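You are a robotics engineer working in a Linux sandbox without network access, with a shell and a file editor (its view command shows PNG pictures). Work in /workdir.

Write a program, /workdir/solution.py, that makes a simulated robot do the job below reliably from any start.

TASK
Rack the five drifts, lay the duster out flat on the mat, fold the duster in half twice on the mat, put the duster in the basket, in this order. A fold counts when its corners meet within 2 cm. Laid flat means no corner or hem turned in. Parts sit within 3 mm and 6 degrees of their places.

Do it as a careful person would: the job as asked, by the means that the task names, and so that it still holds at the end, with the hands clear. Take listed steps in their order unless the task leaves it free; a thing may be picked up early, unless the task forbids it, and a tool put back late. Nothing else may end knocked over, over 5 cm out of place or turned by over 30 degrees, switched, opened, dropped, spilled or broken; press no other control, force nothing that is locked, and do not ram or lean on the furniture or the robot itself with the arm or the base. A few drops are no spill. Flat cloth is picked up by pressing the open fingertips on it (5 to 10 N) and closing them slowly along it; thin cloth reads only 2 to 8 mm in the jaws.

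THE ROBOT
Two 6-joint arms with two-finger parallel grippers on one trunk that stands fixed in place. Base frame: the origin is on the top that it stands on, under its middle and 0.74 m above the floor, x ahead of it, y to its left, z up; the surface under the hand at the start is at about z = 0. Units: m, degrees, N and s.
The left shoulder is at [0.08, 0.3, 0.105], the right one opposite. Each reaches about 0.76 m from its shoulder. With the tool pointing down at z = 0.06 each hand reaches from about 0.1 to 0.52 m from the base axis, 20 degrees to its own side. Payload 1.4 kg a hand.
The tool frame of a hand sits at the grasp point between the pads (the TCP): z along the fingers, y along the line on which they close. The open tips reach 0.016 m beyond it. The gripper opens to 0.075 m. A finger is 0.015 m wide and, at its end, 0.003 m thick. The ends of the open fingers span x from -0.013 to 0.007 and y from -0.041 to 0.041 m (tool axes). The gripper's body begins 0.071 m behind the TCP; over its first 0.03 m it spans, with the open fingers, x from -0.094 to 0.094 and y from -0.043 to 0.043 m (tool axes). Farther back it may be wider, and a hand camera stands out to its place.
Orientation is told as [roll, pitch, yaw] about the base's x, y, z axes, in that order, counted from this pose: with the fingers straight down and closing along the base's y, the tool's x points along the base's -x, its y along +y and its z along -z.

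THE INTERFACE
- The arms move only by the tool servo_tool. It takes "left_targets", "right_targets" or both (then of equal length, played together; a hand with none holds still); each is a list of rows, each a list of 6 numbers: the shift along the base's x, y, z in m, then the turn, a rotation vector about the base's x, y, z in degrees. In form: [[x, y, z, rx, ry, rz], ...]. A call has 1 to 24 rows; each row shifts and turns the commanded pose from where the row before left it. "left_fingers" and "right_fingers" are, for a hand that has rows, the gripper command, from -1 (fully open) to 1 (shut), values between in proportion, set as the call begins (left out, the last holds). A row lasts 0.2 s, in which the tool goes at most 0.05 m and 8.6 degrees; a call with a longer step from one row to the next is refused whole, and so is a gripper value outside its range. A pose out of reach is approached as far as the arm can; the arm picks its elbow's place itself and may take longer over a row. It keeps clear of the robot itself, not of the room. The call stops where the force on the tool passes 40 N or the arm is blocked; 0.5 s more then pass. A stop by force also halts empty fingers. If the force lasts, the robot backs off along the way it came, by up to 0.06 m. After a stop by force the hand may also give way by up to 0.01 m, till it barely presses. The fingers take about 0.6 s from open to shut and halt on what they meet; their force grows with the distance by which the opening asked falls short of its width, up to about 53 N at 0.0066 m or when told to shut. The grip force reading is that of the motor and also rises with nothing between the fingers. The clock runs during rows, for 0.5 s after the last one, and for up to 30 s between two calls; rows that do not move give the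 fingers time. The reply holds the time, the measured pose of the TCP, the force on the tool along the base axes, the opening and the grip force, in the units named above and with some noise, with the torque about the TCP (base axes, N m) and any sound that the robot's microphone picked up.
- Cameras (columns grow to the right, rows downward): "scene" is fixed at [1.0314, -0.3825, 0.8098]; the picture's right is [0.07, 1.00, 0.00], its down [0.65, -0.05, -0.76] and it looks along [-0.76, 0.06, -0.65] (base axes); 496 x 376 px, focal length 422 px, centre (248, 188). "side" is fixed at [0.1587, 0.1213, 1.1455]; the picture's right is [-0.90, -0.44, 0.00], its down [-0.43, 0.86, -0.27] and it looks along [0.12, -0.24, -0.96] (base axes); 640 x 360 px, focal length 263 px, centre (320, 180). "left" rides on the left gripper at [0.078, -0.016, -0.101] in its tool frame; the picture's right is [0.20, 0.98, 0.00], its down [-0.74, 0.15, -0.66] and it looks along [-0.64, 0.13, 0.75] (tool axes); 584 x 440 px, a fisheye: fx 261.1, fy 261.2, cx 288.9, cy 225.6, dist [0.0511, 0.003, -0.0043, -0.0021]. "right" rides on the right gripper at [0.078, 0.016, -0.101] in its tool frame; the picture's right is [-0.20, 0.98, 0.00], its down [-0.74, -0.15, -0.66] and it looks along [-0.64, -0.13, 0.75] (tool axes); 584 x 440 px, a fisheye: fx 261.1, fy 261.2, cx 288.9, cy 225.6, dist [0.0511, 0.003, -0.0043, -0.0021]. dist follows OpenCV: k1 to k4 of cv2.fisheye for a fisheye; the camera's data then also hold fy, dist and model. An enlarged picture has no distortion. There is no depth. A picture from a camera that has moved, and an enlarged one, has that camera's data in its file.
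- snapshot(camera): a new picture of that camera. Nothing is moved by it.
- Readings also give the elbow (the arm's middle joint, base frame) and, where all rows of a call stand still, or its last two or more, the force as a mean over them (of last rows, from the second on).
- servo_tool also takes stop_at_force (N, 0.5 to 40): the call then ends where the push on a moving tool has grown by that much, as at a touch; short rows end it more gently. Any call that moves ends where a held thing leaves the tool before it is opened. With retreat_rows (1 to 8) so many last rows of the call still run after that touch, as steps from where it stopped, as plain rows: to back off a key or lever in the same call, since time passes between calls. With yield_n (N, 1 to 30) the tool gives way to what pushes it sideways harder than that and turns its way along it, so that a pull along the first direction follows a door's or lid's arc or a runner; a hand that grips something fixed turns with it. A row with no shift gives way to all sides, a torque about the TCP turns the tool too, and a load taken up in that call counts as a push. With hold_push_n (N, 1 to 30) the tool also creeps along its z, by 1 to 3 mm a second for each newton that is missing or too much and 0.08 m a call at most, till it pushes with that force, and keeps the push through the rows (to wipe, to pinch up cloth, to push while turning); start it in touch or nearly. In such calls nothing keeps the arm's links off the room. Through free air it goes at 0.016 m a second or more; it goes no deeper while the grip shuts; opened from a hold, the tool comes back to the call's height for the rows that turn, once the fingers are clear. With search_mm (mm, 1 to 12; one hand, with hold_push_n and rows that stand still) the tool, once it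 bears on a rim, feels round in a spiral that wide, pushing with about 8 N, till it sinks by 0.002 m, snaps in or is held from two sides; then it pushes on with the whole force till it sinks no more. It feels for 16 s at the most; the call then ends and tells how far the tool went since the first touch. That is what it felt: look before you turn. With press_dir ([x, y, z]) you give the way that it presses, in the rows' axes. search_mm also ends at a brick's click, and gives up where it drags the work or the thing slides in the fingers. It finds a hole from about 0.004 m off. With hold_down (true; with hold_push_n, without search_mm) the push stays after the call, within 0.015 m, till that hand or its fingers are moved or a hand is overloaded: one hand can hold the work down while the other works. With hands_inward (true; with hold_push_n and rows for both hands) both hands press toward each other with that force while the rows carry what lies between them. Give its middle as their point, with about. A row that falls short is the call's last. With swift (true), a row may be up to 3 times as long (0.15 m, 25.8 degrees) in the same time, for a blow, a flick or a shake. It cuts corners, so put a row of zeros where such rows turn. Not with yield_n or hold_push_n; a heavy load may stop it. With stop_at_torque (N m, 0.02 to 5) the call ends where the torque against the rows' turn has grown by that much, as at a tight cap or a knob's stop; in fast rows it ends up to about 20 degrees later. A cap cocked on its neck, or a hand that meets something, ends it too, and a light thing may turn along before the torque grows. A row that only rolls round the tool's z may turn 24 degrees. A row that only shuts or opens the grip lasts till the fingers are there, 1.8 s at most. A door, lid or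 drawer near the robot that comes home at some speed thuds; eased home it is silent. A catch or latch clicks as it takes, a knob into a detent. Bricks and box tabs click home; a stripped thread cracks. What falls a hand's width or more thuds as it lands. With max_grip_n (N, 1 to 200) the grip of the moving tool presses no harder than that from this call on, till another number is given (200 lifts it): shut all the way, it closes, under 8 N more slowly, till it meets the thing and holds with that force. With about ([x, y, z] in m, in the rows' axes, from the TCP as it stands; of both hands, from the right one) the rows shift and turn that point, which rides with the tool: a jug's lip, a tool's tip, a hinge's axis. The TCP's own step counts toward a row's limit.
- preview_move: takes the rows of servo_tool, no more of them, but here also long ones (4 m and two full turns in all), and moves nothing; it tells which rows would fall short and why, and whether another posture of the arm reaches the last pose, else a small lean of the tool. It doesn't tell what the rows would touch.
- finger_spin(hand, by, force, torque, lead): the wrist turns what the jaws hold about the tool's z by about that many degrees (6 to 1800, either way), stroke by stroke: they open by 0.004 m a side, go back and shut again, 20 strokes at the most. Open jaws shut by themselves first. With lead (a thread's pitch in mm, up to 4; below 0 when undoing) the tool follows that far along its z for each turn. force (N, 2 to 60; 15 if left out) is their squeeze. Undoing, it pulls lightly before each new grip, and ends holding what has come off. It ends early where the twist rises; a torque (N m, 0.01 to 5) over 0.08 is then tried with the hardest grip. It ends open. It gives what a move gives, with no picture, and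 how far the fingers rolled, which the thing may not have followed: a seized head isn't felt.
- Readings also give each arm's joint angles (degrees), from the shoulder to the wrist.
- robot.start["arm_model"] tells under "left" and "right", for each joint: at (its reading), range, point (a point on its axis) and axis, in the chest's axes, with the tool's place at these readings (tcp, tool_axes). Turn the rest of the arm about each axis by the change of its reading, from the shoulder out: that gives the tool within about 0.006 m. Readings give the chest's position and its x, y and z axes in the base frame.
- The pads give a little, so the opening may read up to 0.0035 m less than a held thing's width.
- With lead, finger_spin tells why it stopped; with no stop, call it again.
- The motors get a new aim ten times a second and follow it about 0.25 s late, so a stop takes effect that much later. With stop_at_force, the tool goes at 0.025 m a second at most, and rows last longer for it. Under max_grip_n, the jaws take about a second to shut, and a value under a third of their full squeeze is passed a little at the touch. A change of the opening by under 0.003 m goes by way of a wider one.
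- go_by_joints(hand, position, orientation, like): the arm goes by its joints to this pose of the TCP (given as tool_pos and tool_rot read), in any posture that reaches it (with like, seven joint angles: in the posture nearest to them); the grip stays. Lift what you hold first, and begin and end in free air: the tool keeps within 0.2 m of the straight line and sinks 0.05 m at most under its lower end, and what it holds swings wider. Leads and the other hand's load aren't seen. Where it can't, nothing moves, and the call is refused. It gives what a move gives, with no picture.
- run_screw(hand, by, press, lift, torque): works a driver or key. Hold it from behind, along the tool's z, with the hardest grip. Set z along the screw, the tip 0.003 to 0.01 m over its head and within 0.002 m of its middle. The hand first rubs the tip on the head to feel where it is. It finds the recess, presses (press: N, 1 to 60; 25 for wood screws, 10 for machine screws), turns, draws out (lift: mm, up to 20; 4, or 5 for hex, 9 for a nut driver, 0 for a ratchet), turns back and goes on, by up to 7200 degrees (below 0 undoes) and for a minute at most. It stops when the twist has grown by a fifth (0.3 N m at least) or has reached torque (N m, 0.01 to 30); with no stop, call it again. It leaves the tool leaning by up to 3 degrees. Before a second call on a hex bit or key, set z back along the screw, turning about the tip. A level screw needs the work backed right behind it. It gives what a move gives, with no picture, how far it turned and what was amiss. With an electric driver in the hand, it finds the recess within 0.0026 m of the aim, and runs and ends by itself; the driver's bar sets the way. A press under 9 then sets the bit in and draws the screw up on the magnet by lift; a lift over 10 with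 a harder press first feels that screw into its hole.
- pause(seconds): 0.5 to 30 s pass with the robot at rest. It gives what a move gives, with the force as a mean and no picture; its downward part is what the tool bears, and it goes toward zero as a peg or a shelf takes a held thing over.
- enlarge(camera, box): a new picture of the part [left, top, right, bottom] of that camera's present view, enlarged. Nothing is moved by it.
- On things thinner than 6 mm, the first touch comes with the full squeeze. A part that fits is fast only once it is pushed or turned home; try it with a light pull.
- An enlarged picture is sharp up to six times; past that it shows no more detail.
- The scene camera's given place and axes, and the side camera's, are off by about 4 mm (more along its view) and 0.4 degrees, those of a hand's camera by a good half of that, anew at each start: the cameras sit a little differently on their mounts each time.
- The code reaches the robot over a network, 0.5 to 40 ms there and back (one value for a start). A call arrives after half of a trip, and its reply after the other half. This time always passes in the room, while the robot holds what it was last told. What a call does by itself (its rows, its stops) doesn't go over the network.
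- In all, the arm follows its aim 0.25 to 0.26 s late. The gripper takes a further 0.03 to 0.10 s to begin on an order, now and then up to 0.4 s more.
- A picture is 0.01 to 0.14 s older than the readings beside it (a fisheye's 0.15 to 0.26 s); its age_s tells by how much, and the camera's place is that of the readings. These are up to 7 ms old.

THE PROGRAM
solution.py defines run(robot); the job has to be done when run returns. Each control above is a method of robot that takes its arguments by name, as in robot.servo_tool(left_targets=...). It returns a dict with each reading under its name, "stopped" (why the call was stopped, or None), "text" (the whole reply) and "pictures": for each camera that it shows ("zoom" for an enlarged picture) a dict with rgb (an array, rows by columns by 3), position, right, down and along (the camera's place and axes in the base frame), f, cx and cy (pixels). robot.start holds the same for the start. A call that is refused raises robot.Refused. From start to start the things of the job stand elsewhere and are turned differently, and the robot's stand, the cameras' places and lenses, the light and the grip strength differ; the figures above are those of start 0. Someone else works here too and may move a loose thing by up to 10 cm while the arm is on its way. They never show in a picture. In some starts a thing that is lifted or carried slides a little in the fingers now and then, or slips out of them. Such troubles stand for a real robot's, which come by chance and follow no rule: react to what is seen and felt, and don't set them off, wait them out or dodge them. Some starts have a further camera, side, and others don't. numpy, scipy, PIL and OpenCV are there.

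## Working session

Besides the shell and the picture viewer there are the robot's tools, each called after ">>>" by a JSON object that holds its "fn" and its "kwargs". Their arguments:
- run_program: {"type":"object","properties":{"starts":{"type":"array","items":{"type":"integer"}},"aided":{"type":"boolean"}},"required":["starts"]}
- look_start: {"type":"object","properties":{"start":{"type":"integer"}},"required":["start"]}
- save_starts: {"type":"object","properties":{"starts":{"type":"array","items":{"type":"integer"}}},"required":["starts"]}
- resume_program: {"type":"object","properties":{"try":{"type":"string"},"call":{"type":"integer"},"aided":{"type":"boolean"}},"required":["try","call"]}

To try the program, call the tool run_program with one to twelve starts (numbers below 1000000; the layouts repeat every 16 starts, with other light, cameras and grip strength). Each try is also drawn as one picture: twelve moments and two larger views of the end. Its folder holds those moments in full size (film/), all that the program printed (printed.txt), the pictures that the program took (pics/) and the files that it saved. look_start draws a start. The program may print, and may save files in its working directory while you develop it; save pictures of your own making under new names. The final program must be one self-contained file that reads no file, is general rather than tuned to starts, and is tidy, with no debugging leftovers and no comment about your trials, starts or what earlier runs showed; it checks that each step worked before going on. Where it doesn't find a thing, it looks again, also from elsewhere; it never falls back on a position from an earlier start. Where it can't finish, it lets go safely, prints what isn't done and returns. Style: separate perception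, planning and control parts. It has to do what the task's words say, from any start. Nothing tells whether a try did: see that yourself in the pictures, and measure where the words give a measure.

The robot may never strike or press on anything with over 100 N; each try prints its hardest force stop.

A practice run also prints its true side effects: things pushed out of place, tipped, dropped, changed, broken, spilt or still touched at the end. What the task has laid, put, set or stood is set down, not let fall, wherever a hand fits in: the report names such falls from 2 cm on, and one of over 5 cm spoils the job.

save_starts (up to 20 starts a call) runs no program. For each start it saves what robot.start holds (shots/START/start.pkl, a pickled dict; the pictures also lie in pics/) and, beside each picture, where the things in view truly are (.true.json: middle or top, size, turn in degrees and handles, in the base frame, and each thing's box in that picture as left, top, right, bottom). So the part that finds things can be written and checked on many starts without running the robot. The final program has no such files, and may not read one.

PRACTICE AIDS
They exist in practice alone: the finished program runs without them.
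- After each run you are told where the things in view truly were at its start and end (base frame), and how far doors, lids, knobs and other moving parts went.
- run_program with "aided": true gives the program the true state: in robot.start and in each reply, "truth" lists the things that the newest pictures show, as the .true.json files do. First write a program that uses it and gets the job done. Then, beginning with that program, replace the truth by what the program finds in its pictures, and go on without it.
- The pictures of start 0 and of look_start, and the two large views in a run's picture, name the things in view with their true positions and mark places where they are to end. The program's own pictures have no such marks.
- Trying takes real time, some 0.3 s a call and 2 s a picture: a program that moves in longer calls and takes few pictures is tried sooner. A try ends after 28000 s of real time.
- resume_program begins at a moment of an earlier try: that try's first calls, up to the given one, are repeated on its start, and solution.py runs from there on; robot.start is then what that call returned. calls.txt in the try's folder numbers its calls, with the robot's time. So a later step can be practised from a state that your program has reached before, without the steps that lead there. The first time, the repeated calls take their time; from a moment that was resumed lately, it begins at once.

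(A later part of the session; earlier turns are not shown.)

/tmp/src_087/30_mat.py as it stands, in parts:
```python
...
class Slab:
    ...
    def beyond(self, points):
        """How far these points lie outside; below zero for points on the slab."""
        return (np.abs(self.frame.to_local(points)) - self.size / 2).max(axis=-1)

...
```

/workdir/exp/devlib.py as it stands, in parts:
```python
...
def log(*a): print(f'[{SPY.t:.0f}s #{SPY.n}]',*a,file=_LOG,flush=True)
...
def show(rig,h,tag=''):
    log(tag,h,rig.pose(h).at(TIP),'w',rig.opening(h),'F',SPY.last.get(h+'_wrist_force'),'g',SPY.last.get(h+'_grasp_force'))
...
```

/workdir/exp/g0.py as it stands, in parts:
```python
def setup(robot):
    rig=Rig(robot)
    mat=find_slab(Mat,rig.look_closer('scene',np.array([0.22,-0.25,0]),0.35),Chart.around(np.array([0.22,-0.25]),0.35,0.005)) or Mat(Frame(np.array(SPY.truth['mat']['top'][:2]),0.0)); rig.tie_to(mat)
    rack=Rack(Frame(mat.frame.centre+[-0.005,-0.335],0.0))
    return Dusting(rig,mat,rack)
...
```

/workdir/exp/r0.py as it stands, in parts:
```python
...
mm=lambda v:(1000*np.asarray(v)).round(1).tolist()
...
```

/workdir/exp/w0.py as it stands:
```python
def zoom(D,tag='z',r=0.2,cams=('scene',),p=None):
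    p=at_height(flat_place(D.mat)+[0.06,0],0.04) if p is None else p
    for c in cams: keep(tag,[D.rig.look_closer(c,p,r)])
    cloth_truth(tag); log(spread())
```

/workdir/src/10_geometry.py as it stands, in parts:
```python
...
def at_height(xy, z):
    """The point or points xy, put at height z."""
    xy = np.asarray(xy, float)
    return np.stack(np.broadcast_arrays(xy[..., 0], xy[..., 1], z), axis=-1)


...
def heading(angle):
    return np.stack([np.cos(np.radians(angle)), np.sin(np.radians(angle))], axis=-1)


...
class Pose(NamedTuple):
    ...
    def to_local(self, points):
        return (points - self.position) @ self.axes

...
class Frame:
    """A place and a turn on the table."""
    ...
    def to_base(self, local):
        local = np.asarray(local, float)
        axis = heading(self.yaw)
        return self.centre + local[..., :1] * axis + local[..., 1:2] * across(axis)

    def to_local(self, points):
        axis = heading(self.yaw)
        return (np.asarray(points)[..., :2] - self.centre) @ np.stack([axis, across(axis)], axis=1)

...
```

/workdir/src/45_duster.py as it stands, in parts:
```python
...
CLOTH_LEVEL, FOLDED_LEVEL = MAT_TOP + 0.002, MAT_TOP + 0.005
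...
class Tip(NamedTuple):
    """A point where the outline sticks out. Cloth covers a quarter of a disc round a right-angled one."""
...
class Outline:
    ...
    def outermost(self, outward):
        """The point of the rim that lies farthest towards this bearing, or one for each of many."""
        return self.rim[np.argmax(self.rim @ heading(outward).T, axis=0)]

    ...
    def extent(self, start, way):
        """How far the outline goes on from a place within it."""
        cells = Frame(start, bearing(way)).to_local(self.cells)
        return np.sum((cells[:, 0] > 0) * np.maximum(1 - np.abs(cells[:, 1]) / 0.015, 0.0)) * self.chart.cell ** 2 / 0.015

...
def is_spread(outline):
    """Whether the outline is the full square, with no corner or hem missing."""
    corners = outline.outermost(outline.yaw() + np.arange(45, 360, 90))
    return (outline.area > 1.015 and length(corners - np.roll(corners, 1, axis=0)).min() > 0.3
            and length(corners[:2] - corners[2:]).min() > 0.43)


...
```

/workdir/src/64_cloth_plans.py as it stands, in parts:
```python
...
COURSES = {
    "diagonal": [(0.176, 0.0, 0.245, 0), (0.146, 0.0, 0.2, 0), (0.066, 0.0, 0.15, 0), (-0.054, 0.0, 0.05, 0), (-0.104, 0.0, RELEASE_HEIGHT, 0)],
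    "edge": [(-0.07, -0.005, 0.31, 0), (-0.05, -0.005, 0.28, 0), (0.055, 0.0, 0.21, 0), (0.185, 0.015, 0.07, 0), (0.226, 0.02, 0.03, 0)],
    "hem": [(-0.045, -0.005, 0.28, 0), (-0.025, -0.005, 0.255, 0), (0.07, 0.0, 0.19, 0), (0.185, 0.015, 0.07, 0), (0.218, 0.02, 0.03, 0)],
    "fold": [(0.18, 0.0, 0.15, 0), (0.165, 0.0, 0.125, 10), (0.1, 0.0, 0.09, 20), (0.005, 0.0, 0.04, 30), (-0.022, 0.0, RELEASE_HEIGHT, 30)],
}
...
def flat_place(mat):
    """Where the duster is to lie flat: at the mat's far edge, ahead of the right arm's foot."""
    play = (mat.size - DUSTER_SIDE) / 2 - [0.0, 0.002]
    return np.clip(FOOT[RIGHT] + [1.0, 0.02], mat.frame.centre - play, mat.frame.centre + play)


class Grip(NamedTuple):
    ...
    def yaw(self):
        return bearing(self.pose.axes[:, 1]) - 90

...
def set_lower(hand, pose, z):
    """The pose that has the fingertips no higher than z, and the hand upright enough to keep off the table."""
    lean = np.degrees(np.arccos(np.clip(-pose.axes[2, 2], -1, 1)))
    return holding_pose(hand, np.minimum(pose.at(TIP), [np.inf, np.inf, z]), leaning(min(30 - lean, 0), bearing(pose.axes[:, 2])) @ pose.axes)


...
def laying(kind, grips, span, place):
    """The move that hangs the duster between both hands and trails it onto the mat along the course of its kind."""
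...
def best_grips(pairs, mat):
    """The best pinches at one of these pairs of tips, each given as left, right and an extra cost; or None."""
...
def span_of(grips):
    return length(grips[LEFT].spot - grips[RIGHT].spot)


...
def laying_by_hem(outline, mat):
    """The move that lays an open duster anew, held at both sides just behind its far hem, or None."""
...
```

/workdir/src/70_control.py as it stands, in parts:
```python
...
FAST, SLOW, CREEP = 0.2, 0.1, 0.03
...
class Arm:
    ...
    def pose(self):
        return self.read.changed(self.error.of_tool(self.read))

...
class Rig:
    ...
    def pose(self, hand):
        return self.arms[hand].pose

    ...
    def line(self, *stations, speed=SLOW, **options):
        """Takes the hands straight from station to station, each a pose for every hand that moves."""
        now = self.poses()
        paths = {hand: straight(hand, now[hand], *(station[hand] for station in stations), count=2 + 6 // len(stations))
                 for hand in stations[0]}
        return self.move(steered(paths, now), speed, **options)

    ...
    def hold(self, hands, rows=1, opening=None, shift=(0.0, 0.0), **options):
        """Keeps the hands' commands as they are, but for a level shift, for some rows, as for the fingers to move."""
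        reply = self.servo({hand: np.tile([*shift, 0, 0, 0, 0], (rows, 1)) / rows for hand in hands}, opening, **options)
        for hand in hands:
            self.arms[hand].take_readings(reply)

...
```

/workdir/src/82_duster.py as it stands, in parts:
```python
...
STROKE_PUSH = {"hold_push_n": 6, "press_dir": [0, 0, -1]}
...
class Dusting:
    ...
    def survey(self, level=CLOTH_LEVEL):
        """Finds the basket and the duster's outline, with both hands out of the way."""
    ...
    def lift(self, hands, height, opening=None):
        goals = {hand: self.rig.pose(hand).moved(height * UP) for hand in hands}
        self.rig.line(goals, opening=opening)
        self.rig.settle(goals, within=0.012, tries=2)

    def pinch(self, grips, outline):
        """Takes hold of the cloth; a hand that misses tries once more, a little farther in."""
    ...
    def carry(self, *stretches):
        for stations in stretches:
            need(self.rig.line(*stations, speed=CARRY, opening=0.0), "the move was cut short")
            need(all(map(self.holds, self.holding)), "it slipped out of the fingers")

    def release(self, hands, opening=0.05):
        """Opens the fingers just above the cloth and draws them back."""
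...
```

View /workdir/my/m.png

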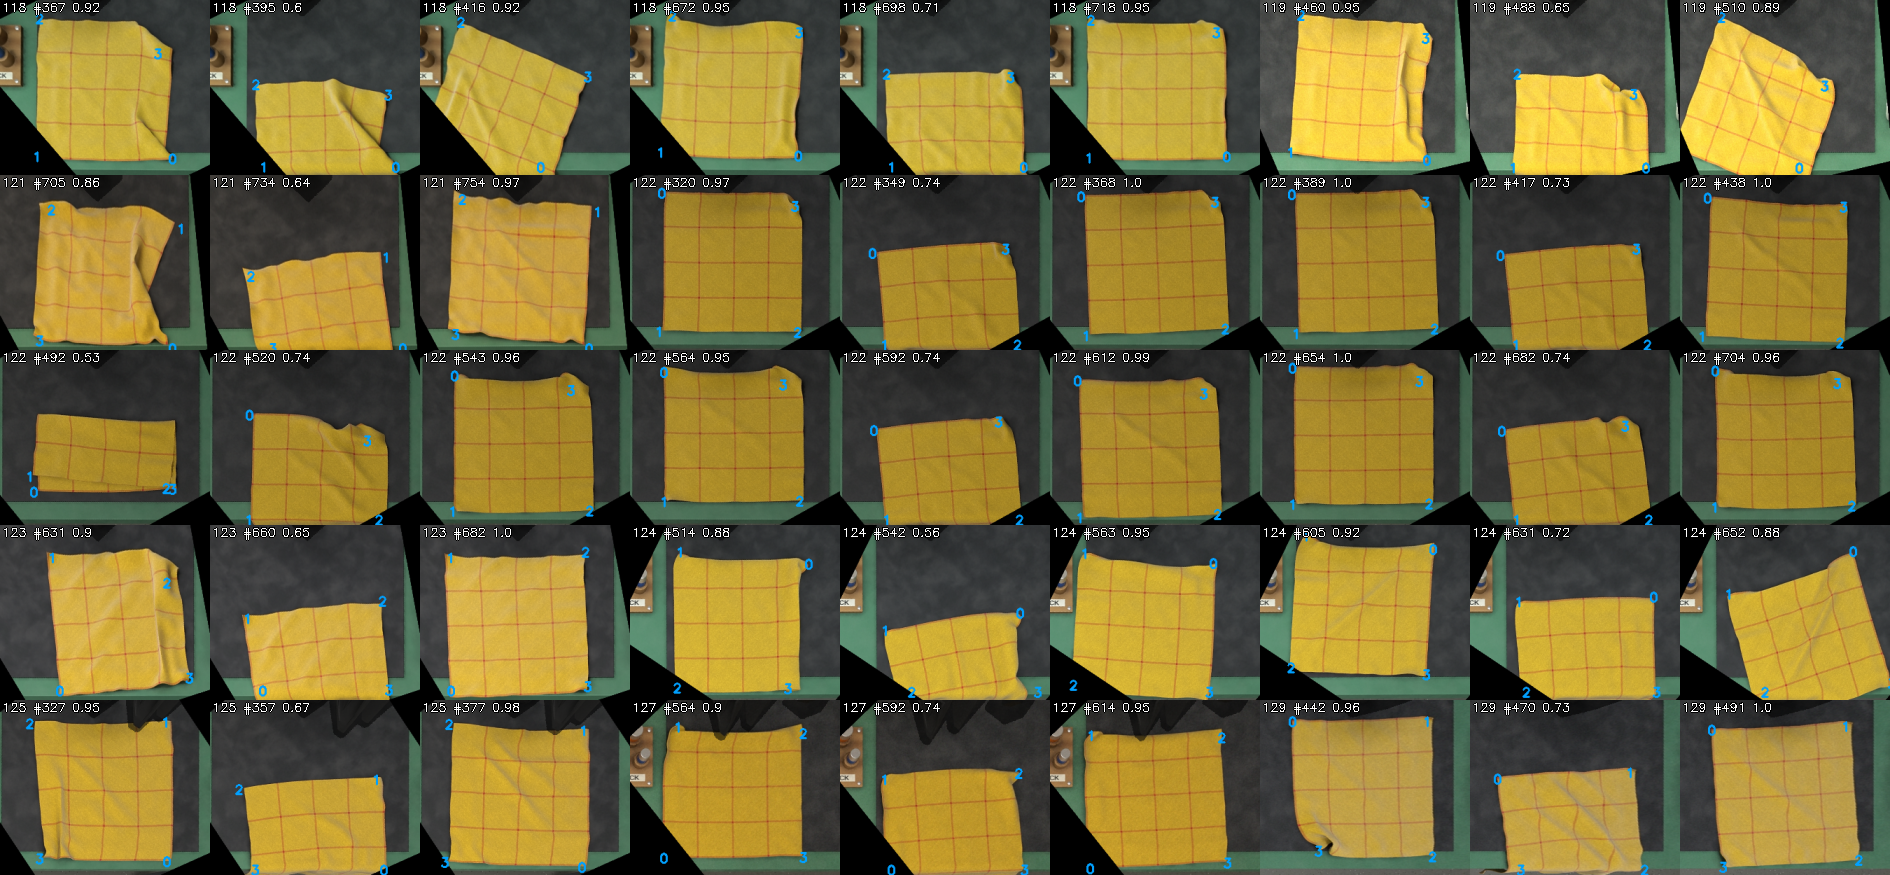

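```bash
cd /workdir; cat exp/g0.py exp/t1.py exp/w0.py; cat exp/devlib.py; cat var show shown; cat src/60_paths.py; grep -n "#32[0-9]\]" runs/093_start122/log.txt | head
```

```text
def setup(robot):
    rig=Rig(robot)
    mat=find_slab(Mat,rig.look_closer('scene',np.array([0.22,-0.25,0]),0.35),Chart.around(np.array([0.22,-0.25]),0.35,0.005)) or Mat(Frame(np.array(SPY.truth['mat']['top'][:2]),0.0)); rig.tie_to(mat)
    rack=Rack(Frame(mat.frame.centre+[-0.005,-0.335],0.0))
    return Dusting(rig,mat,rack)
def racked(robot):
    rig=Rig(robot); rack=search_for(rig,Rack,np.array([0.24,-0.6]),0.24,(-88,-40,-65))
    try:
        if not globals().get('SKIP'): Racking(rig,rack).run()
    except GiveUp as e: print('Not racked',e)
    log('RACKED')
    return Dusting(rig,search_for(rig,Mat,np.array([0.22,-0.25]),0.35,(-47,0,30)),rack)
def corner_tips(o):
    """near-right, far-right, far-left, near-left"""
    return [max(o.tips,key=lambda t:t.point@d) for d in ([-1,-1],[1,-1],[1,1],[-1,1])]
def peek(D,tag='peek'): keep(tag,[D.rig.look_closer('scene',at_height(D.mat.frame.centre+[0.08,0],0.05),0.27)],mat=D.mat.frame.__dict__); cloth_truth(tag)
@after(Rig,"hold")
def _(s,r,hands,*a,**k):
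    if 'hold_push_n' in k and k.get('opening') is None: log('  press',{h:(mm(s.pose(h).at(TIP)),SPY.last[h+'_wrist_force'][2],tilt(s,h)) for h in hands})
def tilt(rig,h): return round(float(np.degrees(rig.pose(h).axes[2,1])),1)
VAR=dict()
def main(robot):
    D=setup(robot); D.history=['hem','back']
    D.stow(D.fold_again(D.fold(D.survey())))
def zoom(D,tag='z',r=0.2,cams=('scene',),p=None):
    p=at_height(flat_place(D.mat)+[0.06,0],0.04) if p is None else p
    for c in cams: keep(tag,[D.rig.look_closer(c,p,r)])
    cloth_truth(tag); log(spread())


# ---------------- development only ----------------
import pickle, time, traceback
real_run=run
np.set_printoptions(suppress=True,linewidth=200,precision=3)
_LOG=open('log.txt','w')
def log(*a): print(f'[{SPY.t:.0f}s #{SPY.n}]',*a,file=_LOG,flush=True)
class Spy:
    def __init__(s,robot):
        global SPY; SPY=s
        s.r=robot; s.Refused=robot.Refused; s.start=dict(robot.start); s.t=0; s.n=0; s.truth={}; s.last={}; s.t0=time.time()
        s.see(s.start)
        if 'left_tool_pos' not in s.start: s.start.update({k:v for k,v in s.pause(seconds=0.5).items() if k!='pictures'})
        s.start['pictures']=dict(s.start.get('pictures') or {}); s.start['pictures'].pop('zoom',None)
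        if 'scene' not in s.start['pictures']:
            for c in ('scene','side'): s.start['pictures'].update(s.snapshot(camera=c)['pictures'])
        s.start['pictures']=dict(sorted(s.start['pictures'].items()))
    def see(s,r):
        s.t=r.get('time_s',s.t); s.last.update({k:v for k,v in r.items() if k!='pictures'})
        for t in r.get('truth') or []: s.truth[t['name']]=t
    def __getattr__(s,name):
        def f(**k):
            r=getattr(s.r,name)(**k); s.n+=1; s.see(r)
            if r.get('stopped'): log('  STOPPED:',r['stopped'])
            for l in r['text'].split('\n'):
                if not l.startswith(('left_','right_','time_s','chest','taken','left joints','right joints','stops so','stopped in')) and 'times;' not in l: log('  txt:',l[:200],*([r.get('left_joint angles'),r.get('right_joint angles')] if 'reach' in l else []))
            return r
        return f
def pack(v):
    d=dict(v.__dict__); d['rgb']=cv2.imencode('.png',v.rgb.astype(np.uint8))[1]; d['clear']=cv2.imencode('.png',v.clear)[1]; return d
def keep(tag,views,**extra):
    with open('views.pkl','ab') as f: pickle.dump((tag,SPY.n,[pack(v) for v in views],dict(SPY.truth),extra),f)
def cloth_truth(tag=''):
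    t=SPY.truth.get('duster')
    if t: log(tag,'TRUE',t['own_corners'],t['lies_open'],t['top_z']); return np.array(t['own_corners'])
def show(rig,h,tag=''):
    log(tag,h,rig.pose(h).at(TIP),'w',rig.opening(h),'F',SPY.last.get(h+'_wrist_force'),'g',SPY.last.get(h+'_grasp_force'))
def run(robot):
    try: main(Spy(robot))
    except Exception as e:
        log(traceback.format_exc()); print('CRASH',repr(e)[:200],[(f.name,f.lineno) for f in traceback.extract_tb(e.__traceback__)][-4:])
    print('real',round(time.time()-SPY.t0),'cpu',round(time.process_time()))
#!/bin/bash
# ./var file "k=v,..."  : sets VAR in exp/file and builds
cd /workdir; sed -i "s/^VAR=dict(.*/VAR=dict($2)/" exp/$1.py; ./mk r0 g0 k0 w0 $3 $1
#!/bin/bash
cd /workdir; r=$(ls runs | tail -1); echo $r; cut -c1-170 runs/$r/log.txt | grep -v -e "'name'" -e " press " -e " drag " -e " down " -e "SAY real"; python3 - <<F
from dev import *
film('$r',cols=${1:-4},w=${2:-380})
F
#!/bin/bash
# ./shown N cols w : last N runs
cd /workdir; R=$(ls runs | tail -$1)
for r in $R; do echo $r; cut -c1-170 runs/$r/log.txt | grep -v -e "'name'" -e " press " -e " drag " -e " down " -e "SAY real" -e "STATE TRUE" -e " area " $X; done
python3 - <<F
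from dev import *
R=[(unpack(vs[0]).rgb,f'{run[:3]} {run[9:]} #{n} {tag}') for run in """$R""".split() for tag,n,vs,tr,ex in kept(run) if tag in ('z','tip','aim','basket')]
tile([r[0] for r in R],${2:-4},w=${3:-380},labels=[r[1] for r in R])
F
date


# ======================================================================================
# Planning: paths
# ======================================================================================

JOINT_SPARE = 7.0
BODY_SPARE, ARM_SPARE, AXIS_SPARE = 0.032, 0.038, 0.07
SWING_POSES = 12


def hardship(hand, poses):
    """Zero for poses that the arm takes with room to spare; grows with what is missing."""
    return (np.maximum(JOINT_SPARE - joint_room(hand, poses), 0.0)
            + 400 * np.maximum(BODY_SPARE - gap_to_body(hand, poses), 0.0)
            + 200 * np.maximum(AXIS_SPARE - length(poses.at(WRIST_IN_TOOL)[..., :2] - FOOT[hand]), 0.0))


def crowding(poses):
    """Zero where the two arms, at these poses, have room between them; grows with what is missing."""
    return 400 * np.maximum(ARM_SPARE - gap_between_arms(poses), 0.0)


def shifted(poses, shift):
    return {hand: pose.moved(shift) for hand, pose in poses.items()}


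def holding_pose(hand, tip, axes):
    """The pose that puts the fingertips at `tip`, as near to the given axes as the arm can take it."""
    lean, towards, twist = box_points(range(0, 90, 6), range(0, 360, 30), range(-90, 91, 15)).T
    options = Pose.placing(TIP, tip, leaning(lean, towards + arm_bearing(hand, tip)) @ turn(column(twist) * UP) @ axes)
    return options.item(np.argmin(30 * hardship(hand, options) + lean + 1.2 * np.abs(twist)))


def within_reach(hand, pose, spare=JOINT_SPARE - 1):
    """The pose with the fingers leant away from the shoulder, no more than the arm needs to get there."""
    options = Pose.placing(TIP, pose.at(TIP), leaning(np.arange(100.0), arm_bearing(hand, pose.position)) @ pose.axes)
    return options.item(np.argmax(np.minimum(joint_room(hand, options), spare) - 0.02 * np.arange(100)))


def roomier(hand, poses):
    """A pose, a short turn of the joints away and no lower, in which the arm has more room."""
    angles = joint_angles(hand, poses[hand]) + np.random.default_rng(0).uniform(-12, 12, (300, 6))
    options = tool_pose(hand, np.clip(angles, JOINT_LOW + JOINT_SPARE, JOINT_HIGH - JOINT_SPARE))
    room = np.minimum(gap_to_body(hand, options), gap_between_arms({**poses, hand: options}))
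    return options.item(np.argmax(room + 3 * np.minimum(options.at(TIP)[:, 2] - poses[hand].at(TIP)[2] - 0.01, 0.0)))


def stooping(hand, pose, angle):
    """The pose with the whole arm turned down about its shoulder."""
    return tool_pose(hand, joint_angles(hand, pose) + angle * np.eye(6)[1])


def straight(hand, *poses, count=8):
    """Poses along the straight lines from the first pose through the others."""
    return [within_reach(hand, start.changed(share * start.step_to(end)))
            for start, end in zip(poses, poses[1:]) for share in np.arange(1, count + 1) / count]


def steered(paths, resting):
    """The paths with the tools turned about their fingertips, smoothly and no more than is needed for room.

    A hand without a path stays at its pose in `resting`.
    """
    stacks = {hand: Pose.stacked(path) for hand, path in paths.items()}
    count = len(next(iter(paths.values())))

    def turned(x):
        return {hand: Pose.placing(TIP, stack.at(TIP), turn(turns) @ stack.axes)
                for (hand, stack), turns in zip(stacks.items(), x.reshape(count, -1, 3).swapaxes(0, 1))}

    def misfit(x):
        poses, turns = {**resting, **turned(x)}, x.reshape(count, -1)
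        lacks = np.stack([crowding(poses), *(hardship(hand, poses[hand]) for hand in paths)], axis=1)
        return np.hstack([15 * lacks, 0.5 * turns, 2 * np.diff(turns, axis=0, prepend=0)]).ravel()

    x = np.zeros(3 * count * len(paths))
    if misfit(x).max() > 10:
        links = np.kron(np.eye(count) + np.eye(count, k=-1), np.ones((1 + 7 * len(paths), 3 * len(paths))))
        x = least_squares(misfit, x, jac_sparsity=links, x_scale=20.0, ftol=1e-3, max_nfev=25).x
    return {hand: [stack.item(i) for i in range(count)] for hand, stack in turned(x).items()}


def swing(hand, start, end, other):
    """Poses along a curve of the joints from start to end that keeps clear of the body and the other arm.

    `other` is the pose of the other hand. The fingertips stay as high as at the lower end.
    """
    first, last = joint_angles(hand, start), joint_angles(hand, end)
    floor = min(start.at(TIP)[2], end.at(TIP)[2]) - 0.005
    share = column(np.linspace(0, 1, SWING_POSES + 1)[1:-1])
    bows = np.random.default_rng(0).normal(size=(200, 1, 6)) * np.linspace(0, 50, 200)[:, None, None]
    for tried in (bows[:1], bows):
        courses = first + share * (last - first) + 4 * share * (1 - share) * tried
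        poses = tool_pose(hand, np.clip(courses, JOINT_LOW + JOINT_SPARE, JOINT_HIGH - JOINT_SPARE))
        room = np.min([gap_to_body(hand, poses) - BODY_SPARE, poses.at(TIP)[..., 2] - floor,
                       gap_between_arms({hand: poses, OTHER[hand]: other}) - ARM_SPARE], axis=0)
        missing = np.maximum(-room, 0.0).sum(axis=1)
        if missing[0] < 0.005:
            break
    best = np.argmin(3000 * missing + length(tried[:, 0]))
    return [poses.item((best, i)) for i in range(len(share))] + [end]


def swings(starts, goals):
    """Moves, each a path for one hand or both, that take the hands from `starts` to `goals` without meeting."""
    plans = []
    for order in itertools.permutations(goals):
        poses, paths, room = dict(starts), {}, ARM_SPARE
        for hand in order:
            paths[hand] = swing(hand, starts[hand], goals[hand], poses[OTHER[hand]])
            room = min(room, gap_between_arms({**poses, hand: Pose.stacked(paths[hand])}).min())
            poses[hand] = goals[hand]
        if len(paths) == 1 or gap_between_arms({hand: Pose.stacked(paths[hand]) for hand in HANDS}).min() > ARM_SPARE:
            return [paths]
        plans.append((room, [{hand: paths[hand]} for hand in order]))
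    return max(plans, key=lambda plan: plan[0])[1]


def timed(courses, speed):
    """For each hand's course of joint angles, the angles after each row of a move that starts and ends gently."""
    def resampled(course, shares):
        return np.stack([np.interp(shares, np.linspace(0, 1, len(course)), joint) for joint in course.T], axis=1)

    shares = np.linspace(0, 1, 200)
    times = []
    for hand, course in courses.items():
        angles = resampled(course, shares)
        steps = tool_pose(hand, angles[:-1]).step_to(tool_pose(hand, angles[1:]))
        times += [length(steps[:, :3]) / speed, length(steps[:, 3:]) / 40.0, np.abs(np.diff(angles, axis=0)).max(axis=1) / 60.0]
    clock = np.append(0.0, np.cumsum(np.max(times, axis=0) + 1e-6))
    for count in itertools.count(2):
        pace = np.minimum(np.minimum(np.arange(1, count + 1) / 2, np.arange(count, 0, -1) ** 1.5 / 8), 1.0)
        if 0.2 * pace.sum() >= clock[-1]:
            moments = np.interp(np.cumsum(pace) / pace.sum() * clock[-1], clock, shares)
            return {hand: resampled(course, moments) for hand, course in courses.items()}
75:[385s #320] STATE TRUE [[0.123, -0.448, 0.004], [0.44, -0.454, 0.007], [0.442, -0.137, 0.007], [0.153, -0.143, 0.004]] 0.97 0.019
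76:[385s #320]   area 1.04 [317.9, 318.8]  open 0.97 [([118.4, -437.9], 0.29), ([433.4, -443.9], 0.28), ([437.9, -131.9], 0.29), ([148.4, -134.9], 0.41)]
77:[385s #322] MOVED hem True {'left': ([385.4, -148.9], -91, 30, 0.055, 34), 'right': ([385.5, -422.4], -91, 0, 0.055, 25)}
```

```bash
cd /workdir; cat > exp/u1.py <<'E'
VAR=dict()
def near_grips(o,mat,depth):
    left,right=o.outermost(135),o.outermost(-135); frame=Frame(o.middle,o.yaw())
    loc=frame.to_local(o.rim); hem=np.percentile(loc[:,0],10)
    def tip(sign):
        start=frame.to_base([hem+depth,0.1*sign]); way=heading(frame.yaw+90*sign)
        return Tip(start+o.extent(start,way)*way,-way)
    return best_grips([(tip(1),tip(-1),0)],mat)
def unpinch(D,hands,shift):
    rig=D.rig
    poses={h:set_lower(h,rig.pose(h),CLOTH_LEVEL-0.002) for h in hands}
    rig.line(poses,speed=CREEP,free=False)
    rig.hold(hands,rows=4,opening=0.0,**STROKE_PUSH); zoom(D,r=0.22)
    for w in (0.02,0.04,VAR.get('w',0.06)): rig.hold(hands,rows=2,opening=w,shift=np.array(shift)/3,**STROKE_PUSH)
    zoom(D,r=0.22)
    D.lift(hands,0.05); D.holding-=set(hands)
def pull_back(D,o):
    depth=VAR.get('depth',0.045); x=-0.155+depth+0.0275; z=VAR.get('z',0.05)
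    COURSES['back']=[(x+0.03+1.0*(z-0.05),0,z,0),(x-0.005,0,0.04,0),(x,0,0.018,0)]
    grips=near_grips(o,D.mat,depth); move=laying('back',grips,span_of(grips)+VAR.get('taut',0.008),flat_place(D.mat))
    D.pinch(grips,o); zoom(D,r=0.22)
    D.carry(*move.stretches); zoom(D,r=0.22)
    unpinch(D,grips,(-VAR.get('shift',0.035),0))
def relay(D,o):
    h=VAR.get('h',0.28); COURSES['hem'][0]=(-0.045,-0.005,h,0)
    move=laying_by_hem(o,D.mat); move=laying('hem',move.grips,span_of(move.grips)+VAR.get('htaut',0.003),flat_place(D.mat))
    D.pinch(move.grips,o)
    P=at_height(flat_place(D.mat)+[-0.04,0],0.14)
    D.carry(move.stretches[0]); zoom(D,r=0.25,p=P); [show(D.rig,h) for h in HANDS]
    D.carry(move.stretches[1][:1]); zoom(D,r=0.25,p=P)
    D.carry(move.stretches[1][1:2]); zoom(D,r=0.25,p=P)
    D.carry(move.stretches[1][2:]); D.release(HANDS)
def main(robot):
    D=setup(robot)
    for step in VAR.get('do','SB'):
        o=D.survey(); zoom(D,r=0.22)
        (relay if step=='S' else pull_back)(D,o)
    o=D.survey(); zoom(D,r=0.22); log('SPREAD',is_spread(o),mm(D.mat.beyond(o.rim).max()))
E
./var u1 "do='SB'"
```

```text
(no output)
```

>>> {"fn": "resume_program", "kwargs": {"try": "093_start122", "call": 320, "aided": true}}

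```text
start 122: the program ran to its end; ended at 466 s after 73 calls; force stops 0; side effects: none; picture: runs/094_start122/film.png
truly, at the start (base frame, m): red bearing drift middle [0.448, -0.59, 0.025], turned -13.0 degrees; purple bearing drift middle [0.331, -0.599, 0.025], turned 35.0 degrees; blue bearing drift middle [0.282, -0.725, 0.025], turned -172.0 degrees; green bearing drift middle [0.322, -0.54, 0.025], turned 99.0 degrees; orange bearing drift middle [0.421, -0.654, 0.025], turned 47.0 degrees; duster middle [0.21, -0.313, 0.023], its own corners [[0.149, -0.327, 0.005], [0.118, -0.255, 0.009], [0.226, -0.354, 0.048], [0.298, -0.379, 0.004]], 23% lying open; mat top [0.22, -0.3, 0.003], turned 90.0 degrees; cloth basket top [0.304, 0.116, 0.004], turned 77.0 degrees; basket middle [0.304, 0.116, 0.02], turned 77.0 degrees; clipboard middle [-0.105, -0.72, 0.009], turned 176.0 degrees
truly, at the end (base frame, m): red bearing drift middle [0.227, -0.683, 0.033], turned -37.0 degrees; purple bearing drift middle [0.227, -0.635, 0.033], turned 20.0 degrees; blue bearing drift middle [0.227, -0.587, 0.033], turned -172.0 degrees; green bearing drift middle [0.175, -0.663, 0.033], turned 35.0 degrees; orange bearing drift middle [0.175, -0.607, 0.033], turned 17.0 degrees; duster middle [0.288, -0.286, 0.007], its own corners [[0.182, -0.435, 0.017], [0.436, -0.443, 0.014], [0.434, -0.13, 0.005], [0.144, -0.133, 0.009]], 86% lying open; mat top [0.22, -0.3, 0.003], turned 90.0 degrees; cloth basket top [0.304, 0.116, 0.004], turned 77.0 degrees; basket middle [0.304, 0.116, 0.02], turned 77.0 degrees
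real 99 cpu 7
```

```bash
cd /workdir; ./shown 1 4 460
```

```text
094_start122
[387s #11] z TRUE [[0.123, -0.448, 0.004], [0.44, -0.454, 0.007], [0.442, -0.137, 0.007], [0.153, -0.143, 0.004]] 0.97 0.019
[387s #11]  open 0.97
[387s #11] MOVED hem True {'left': ([384.9, -148.8], -91, 30, 0.055, 34), 'right': ([385.0, -422.3], -91, 0, 0.055, 25)}
[387s #11] MOVED hem True {'left': ([384.9, -148.8], -91, 30, 0.055, 34), 'right': ([385.0, -422.3], -91, 0, 0.055, 25)}
[410s #23]   shut {'left': (0.0021, 51.7), 'right': (0.0027, 15.9)}
[414s #25] z TRUE [[0.23, -0.468, 0.033], [0.237, -0.456, 0.296], [0.247, -0.149, 0.245], [0.213, -0.159, 0.022]] 0.14 0.297
[414s #25]  open 0.14
[414s #25]  left [ 0.226 -0.146  0.27 ] w 0.0021 F [-0.1, -0.5, -1.0] g 52.2
[414s #25]  right [ 0.222 -0.424  0.28 ] w 0.0027 F [0.2, 1.1, 2.1] g 16.4
[415s #27] z TRUE [[0.249, -0.46, 0.005], [0.263, -0.456, 0.269], [0.263, -0.147, 0.229], [0.219, -0.158, 0.005]] 0.13 0.27
[415s #27]  open 0.13
[417s #29] z TRUE [[0.248, -0.45, 0.006], [0.366, -0.453, 0.197], [0.359, -0.141, 0.171], [0.23, -0.146, 0.011]] 0.41 0.205
[417s #29]  open 0.41
[428s #40] z TRUE [[0.258, -0.441, 0.005], [0.484, -0.423, -0.096], [0.486, -0.113, -0.079], [0.248, -0.13, 0.011]] 0.75 0.012
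[428s #40]  open 0.75
[428s #40] MOVED back True {'left': ([280.2, -139.5], -86, 15, 0.055, 22), 'right': ([296.8, -409.2], -86, 0, 0.055, 24)}
[445s #51]   shut {'left': (0.0023, 46.0), 'right': (0.0022, 51.9)}
[445s #52] z TRUE [[0.288, -0.439, 0.004], [0.483, -0.421, -0.078], [0.486, -0.108, -0.053], [0.264, -0.13, 0.016]] 0.69 0.045
[445s #52]  open 0.69
[449s #55] z TRUE [[0.181, -0.441, 0.004], [0.437, -0.443, 0.014], [0.434, -0.13, 0.005], [0.173, -0.131, 0.011]] 0.82 0.034
[449s #55]  open 0.82
[452s #58] z TRUE [[0.198, -0.433, 0.003], [0.436, -0.443, 0.014], [0.434, -0.13, 0.005], [0.168, -0.131, 0.006]] 0.83 0.031
[452s #58]  open 0.83
[455s #62] z TRUE [[0.185, -0.435, 0.016], [0.436, -0.443, 0.014], [0.434, -0.13, 0.005], [0.156, -0.133, 0.008]] 0.84 0.033
[455s #62]  open 0.84
[465s #73] z TRUE [[0.182, -0.435, 0.017], [0.436, -0.443, 0.014], [0.434, -0.13, 0.005], [0.144, -0.133, 0.009]] 0.86 0.034
[465s #73]  open 0.86
[465s #73] SPREAD False 9.1
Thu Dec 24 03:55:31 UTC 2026
```

View /workdir/my/m.png

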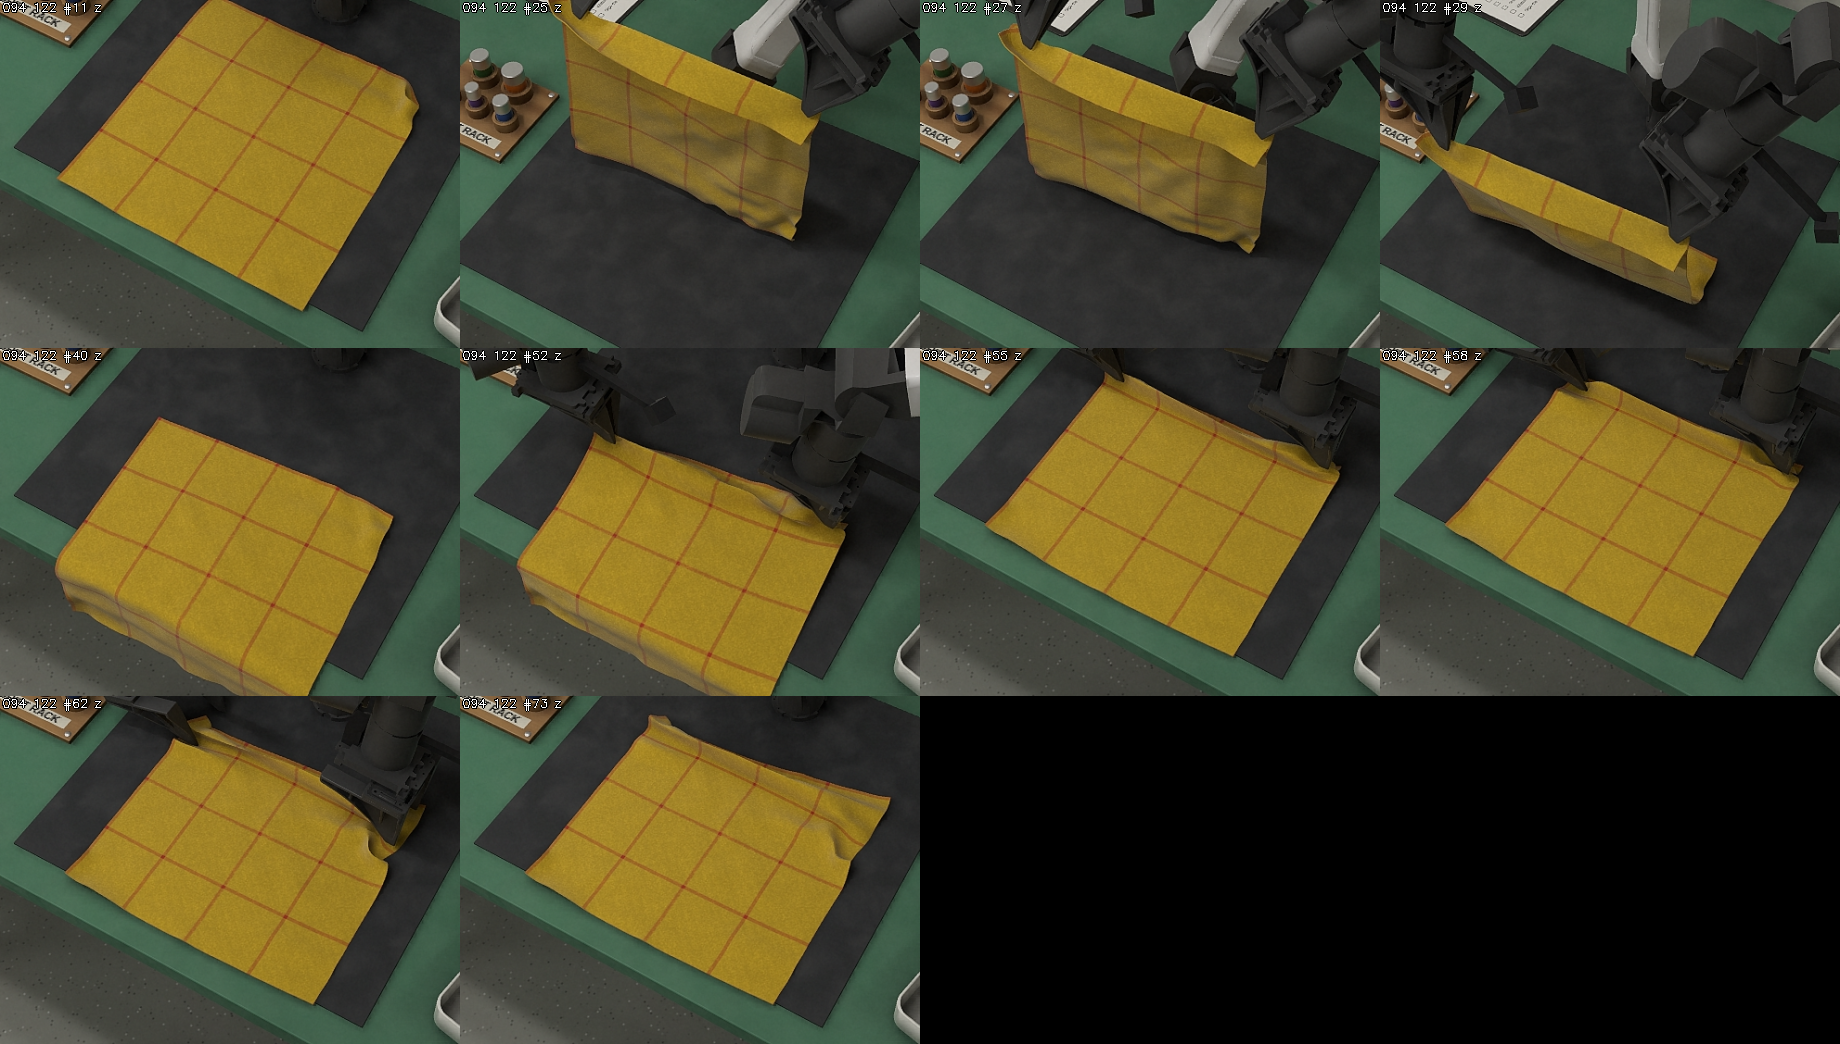

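```bash
cd /workdir; p(){ awk -F'[#\\]]' -v a=$2 -v b=$3 '$2>=a && $2<=b' runs/093_start$1/log.txt | grep -v " area " | cut -c1-330; echo; }; p 118 395 416; p 119 488 510; p 124 631 652; p 123 660 682
```

```text
[517s #395] STATE TRUE [[0.477, -0.082, -0.111], [0.479, -0.385, -0.12], [0.281, -0.403, 0.004], [0.305, -0.1, 0.004]] 0.6 0.025
[530s #405]   drag True {'left': ([323.4, -164.0, 11.5], [1.0, -0.9, 9.6], [57.0, 51.0, 55.0, 53.0, 88.0, 45.0], [0.0, 2.0, 3.0, -2.0, 0.0, 1.0]), 'right': ([316.2, -374.8, 5.1], [1.3, 1.0, 9.6], [-11.0, 9.0, 119.0, 49.0, 89.0, -42.0], [0.0, 1.0, 2.0, -3.0, 1.0, 1.0])}
[532s #406]   press {'left': ([323.5, -163.9, 11.7], 8.8, -14.8), 'right': ([316.1, -375.0, 5.3], 8.7, 0.8)}
[536s #407]   drag True {'left': ([183.6, -178.8, 11.3], [0.1, 5.4, -0.4], [71.0, 54.0, 48.0, 69.0, 89.0, 60.0], [1.0, 1.0, 2.0, 1.0, -2.0, 1.0]), 'right': ([171.2, -400.3, 9.0], [3.8, -0.1, 1.5], [-35.0, -10.0, 138.0, 59.0, 86.0, -67.0], [-1.0, -0.0, 3.0, 1.0, 2.0, -1.0])}
[542s #409]   drag True {'left': ([173.1, -172.2, 18.4], [1.2, -4.3, 0.5], [72.0, 52.0, 50.0, 71.0, 88.0, 60.0], [1.0, -3.0, 3.0, 0.0, -1.0, 1.0]), 'right': ([169.0, -402.4, 12.6], [2.2, -1.9, -0.2], [-35.0, -13.0, 139.0, 59.0, 87.0, -66.0], [-0.0, -1.0, 2.0, -1.0, 1.0, 0.0])}
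[544s #410] STROKED {'left': ([319.4, -157.1], [-151.8, -7.4], [8.4, -15.6]), 'right': ([319.4, -376.1], [-153.9, -23.4], [8.9, -5.4])}
[551s #416] STATE TRUE [[0.489, -0.231, -0.072], [0.433, -0.519, 0.001], [0.139, -0.414, 0.004], [0.264, -0.124, 0.004]] 0.92 0.011

[708s #488] STATE TRUE [[0.473, -0.117, -0.113], [0.47, -0.421, -0.089], [0.256, -0.412, 0.004], [0.302, -0.147, 0.004]] 0.65 0.029
[722s #498]   drag True {'left': ([322.5, -194.2, 12.0], [3.0, -4.4, 4.3], [56.0, 52.0, 55.0, 49.0, 85.0, 46.0], [-1.0, 0.0, -0.0, 1.0, -1.0, -1.0]), 'right': ([297.1, -384.6, 3.1], [1.0, 1.4, 8.2], [-12.0, 11.0, 118.0, 55.0, 90.0, -41.0], [-1.0, 2.0, 2.0, -3.0, -1.0, -0.0])}
[723s #499]   press {'left': ([322.4, -194.3, 11.8], 6.1, -20.2), 'right': ([297.1, -384.5, 3.1], 8.9, 0.3)}
[727s #500]   drag True {'left': ([188.6, -211.0, 8.3], [3.5, 5.0, 5.0], [70.0, 54.0, 49.0, 65.0, 89.0, 61.0], [2.0, 3.0, -2.0, 5.0, -4.0, 1.0]), 'right': ([183.7, -413.4, 8.4], [8.9, 0.1, 8.9], [-44.0, -4.0, 132.0, 64.0, 73.0, -75.0], [-1.0, 1.0, 3.0, 4.0, 5.0, -1.0])}
[734s #502]   drag True {'left': ([159.4, -205.5, 17.9], [1.4, -4.0, -0.6], [72.0, 53.0, 49.0, 69.0, 86.0, 61.0], [-0.0, -2.0, -1.0, 1.0, -1.0, -1.0]), 'right': ([150.6, -410.1, 9.1], [2.2, -2.5, -0.7], [-44.0, -6.0, 135.0, 67.0, 79.0, -74.0], [-1.0, -1.0, 1.0, 1.0, 1.0, 1.0])}
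[737s #504] STROKED {'left': ([319.7, -189.4], [-156.2, -10.3], [-4.1, -6.6]), 'right': ([298.7, -385.9], [-146.8, -27.1], [-1.4, 3.4])}
[744s #510] STATE TRUE [[0.491, -0.248, -0.06], [0.422, -0.531, 0.001], [0.127, -0.425, 0.004], [0.284, -0.19, 0.008]] 0.89 0.022

[911s #631] STATE TRUE [[0.253, -0.091, 0.004], [0.264, -0.401, 0.004], [0.495, -0.383, -0.094], [0.474, -0.085, -0.093]] 0.72 0.013
[922s #640]   drag True {'left': ([290.5, -123.1, 6.3], [1.7, -5.2, 3.4], [57.0, 52.0, 53.0, 71.0, 89.0, 52.0], [-0.0, -1.0, 2.0, -3.0, 0.0, -1.0]), 'right': ([300.6, -375.0, 3.1], [1.2, 0.9, 13.2], [-10.0, 9.0, 120.0, 52.0, 90.0, -40.0], [0.0, 1.0, 2.0, -3.0, -0.0, -1.0])}
[924s #641]   press {'left': ([290.5, -123.3, 5.9], 5.7, -4.7), 'right': ([300.7, -374.8, 3.4], 8.5, 0.9)}
[928s #642]   drag True {'left': ([189.5, -140.8, 7.8], [4.9, -2.7, 5.0], [70.0, 45.0, 64.0, 69.0, 94.0, 66.0], [2.0, 0.0, 2.0, 4.0, -4.0, 1.0]), 'right': ([164.0, -400.0, 7.3], [3.4, 0.9, 4.0], [-42.0, -5.0, 135.0, 65.0, 78.0, -73.0], [-1.0, 0.0, 2.0, 1.0, 0.0, -2.0])}
[934s #644]   drag True {'left': ([158.5, -135.6, 8.8], [3.3, -4.6, 1.3], [72.0, 45.0, 65.0, 71.0, 89.0, 66.0], [0.0, -3.0, 1.0, 2.0, -1.0, 1.0]), 'right': ([160.7, -406.7, 11.6], [2.2, -1.3, 0.4], [-43.0, -8.0, 136.0, 65.0, 80.0, -73.0], [-1.0, -0.0, 2.0, -2.0, 1.0, -1.0])}
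[937s #646] STROKED {'left': ([291.3, -125.5], [-131.2, -12.4], [-3.0, 2.0]), 'right': ([303.3, -376.0], [-143.0, -28.7], [1.1, -2.4])}
[944s #652] STATE TRUE [[0.149, -0.116, 0.004], [0.247, -0.401, 0.004], [0.494, -0.317, -0.064], [0.452, -0.028, 0.001]] 0.88 0.019

[964s #660] STATE TRUE [[0.482, -0.399, -0.134], [0.305, -0.434, 0.019], [0.265, -0.125, 0.004], [0.469, -0.111, -0.1]] 0.65 0.019
[978s #670]   drag True {'left': ([304.4, -158.6, 9.8], [4.3, -4.5, 4.8], [58.0, 54.0, 48.0, 66.0, 89.0, 48.0], [0.0, -0.0, 1.0, -2.0, -1.0, 0.0]), 'right': ([340.3, -406.8, 1.7], [-0.6, -1.0, 3.9], [-14.0, 19.0, 107.0, 57.0, 89.0, -46.0], [-0.0, 1.0, 1.0, -1.0, -0.0, -0.0])}
[979s #671]   press {'left': ([304.4, -158.7, 9.6], 6.2, -9.9), 'right': ([340.3, -406.9, 1.4], 7.2, 0.1)}
[983s #672]   drag True {'left': ([177.8, -165.3, 11.1], [3.9, -5.5, 4.6], [72.0, 48.0, 58.0, 69.0, 92.0, 64.0], [1.0, 0.0, 2.0, 6.0, -4.0, 0.0]), 'right': ([219.4, -425.8, 2.6], [10.5, 2.9, 13.7], [-34.0, -6.0, 134.0, 54.0, 80.0, -68.0], [-2.0, 1.0, 3.0, 11.0, 8.0, -1.0])}
[989s #674]   drag True {'left': ([157.0, -142.3, 11.7], [2.3, -6.0, 1.2], [73.0, 47.0, 60.0, 73.0, 90.0, 63.0], [1.0, -2.0, 0.0, 2.0, -1.0, -1.0]), 'right': ([197.5, -429.8, 3.1], [8.2, -0.2, 6.7], [-34.0, -8.0, 136.0, 56.0, 84.0, -67.0], [-1.0, -0.0, 2.0, 9.0, 3.0, 1.0])}
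[993s #676] STROKED {'left': ([304.4, -159.1], [-148.7, 12.8], [0.8, 6.6]), 'right': ([340.4, -406.6], [-184.8, -5.8], [41.5, -20.0])}
[1000s #682] STATE TRUE [[0.476, -0.449, 0.004], [0.166, -0.451, 0.017], [0.153, -0.141, 0.004], [0.461, -0.137, 0.001]] 1.0 0.017
```

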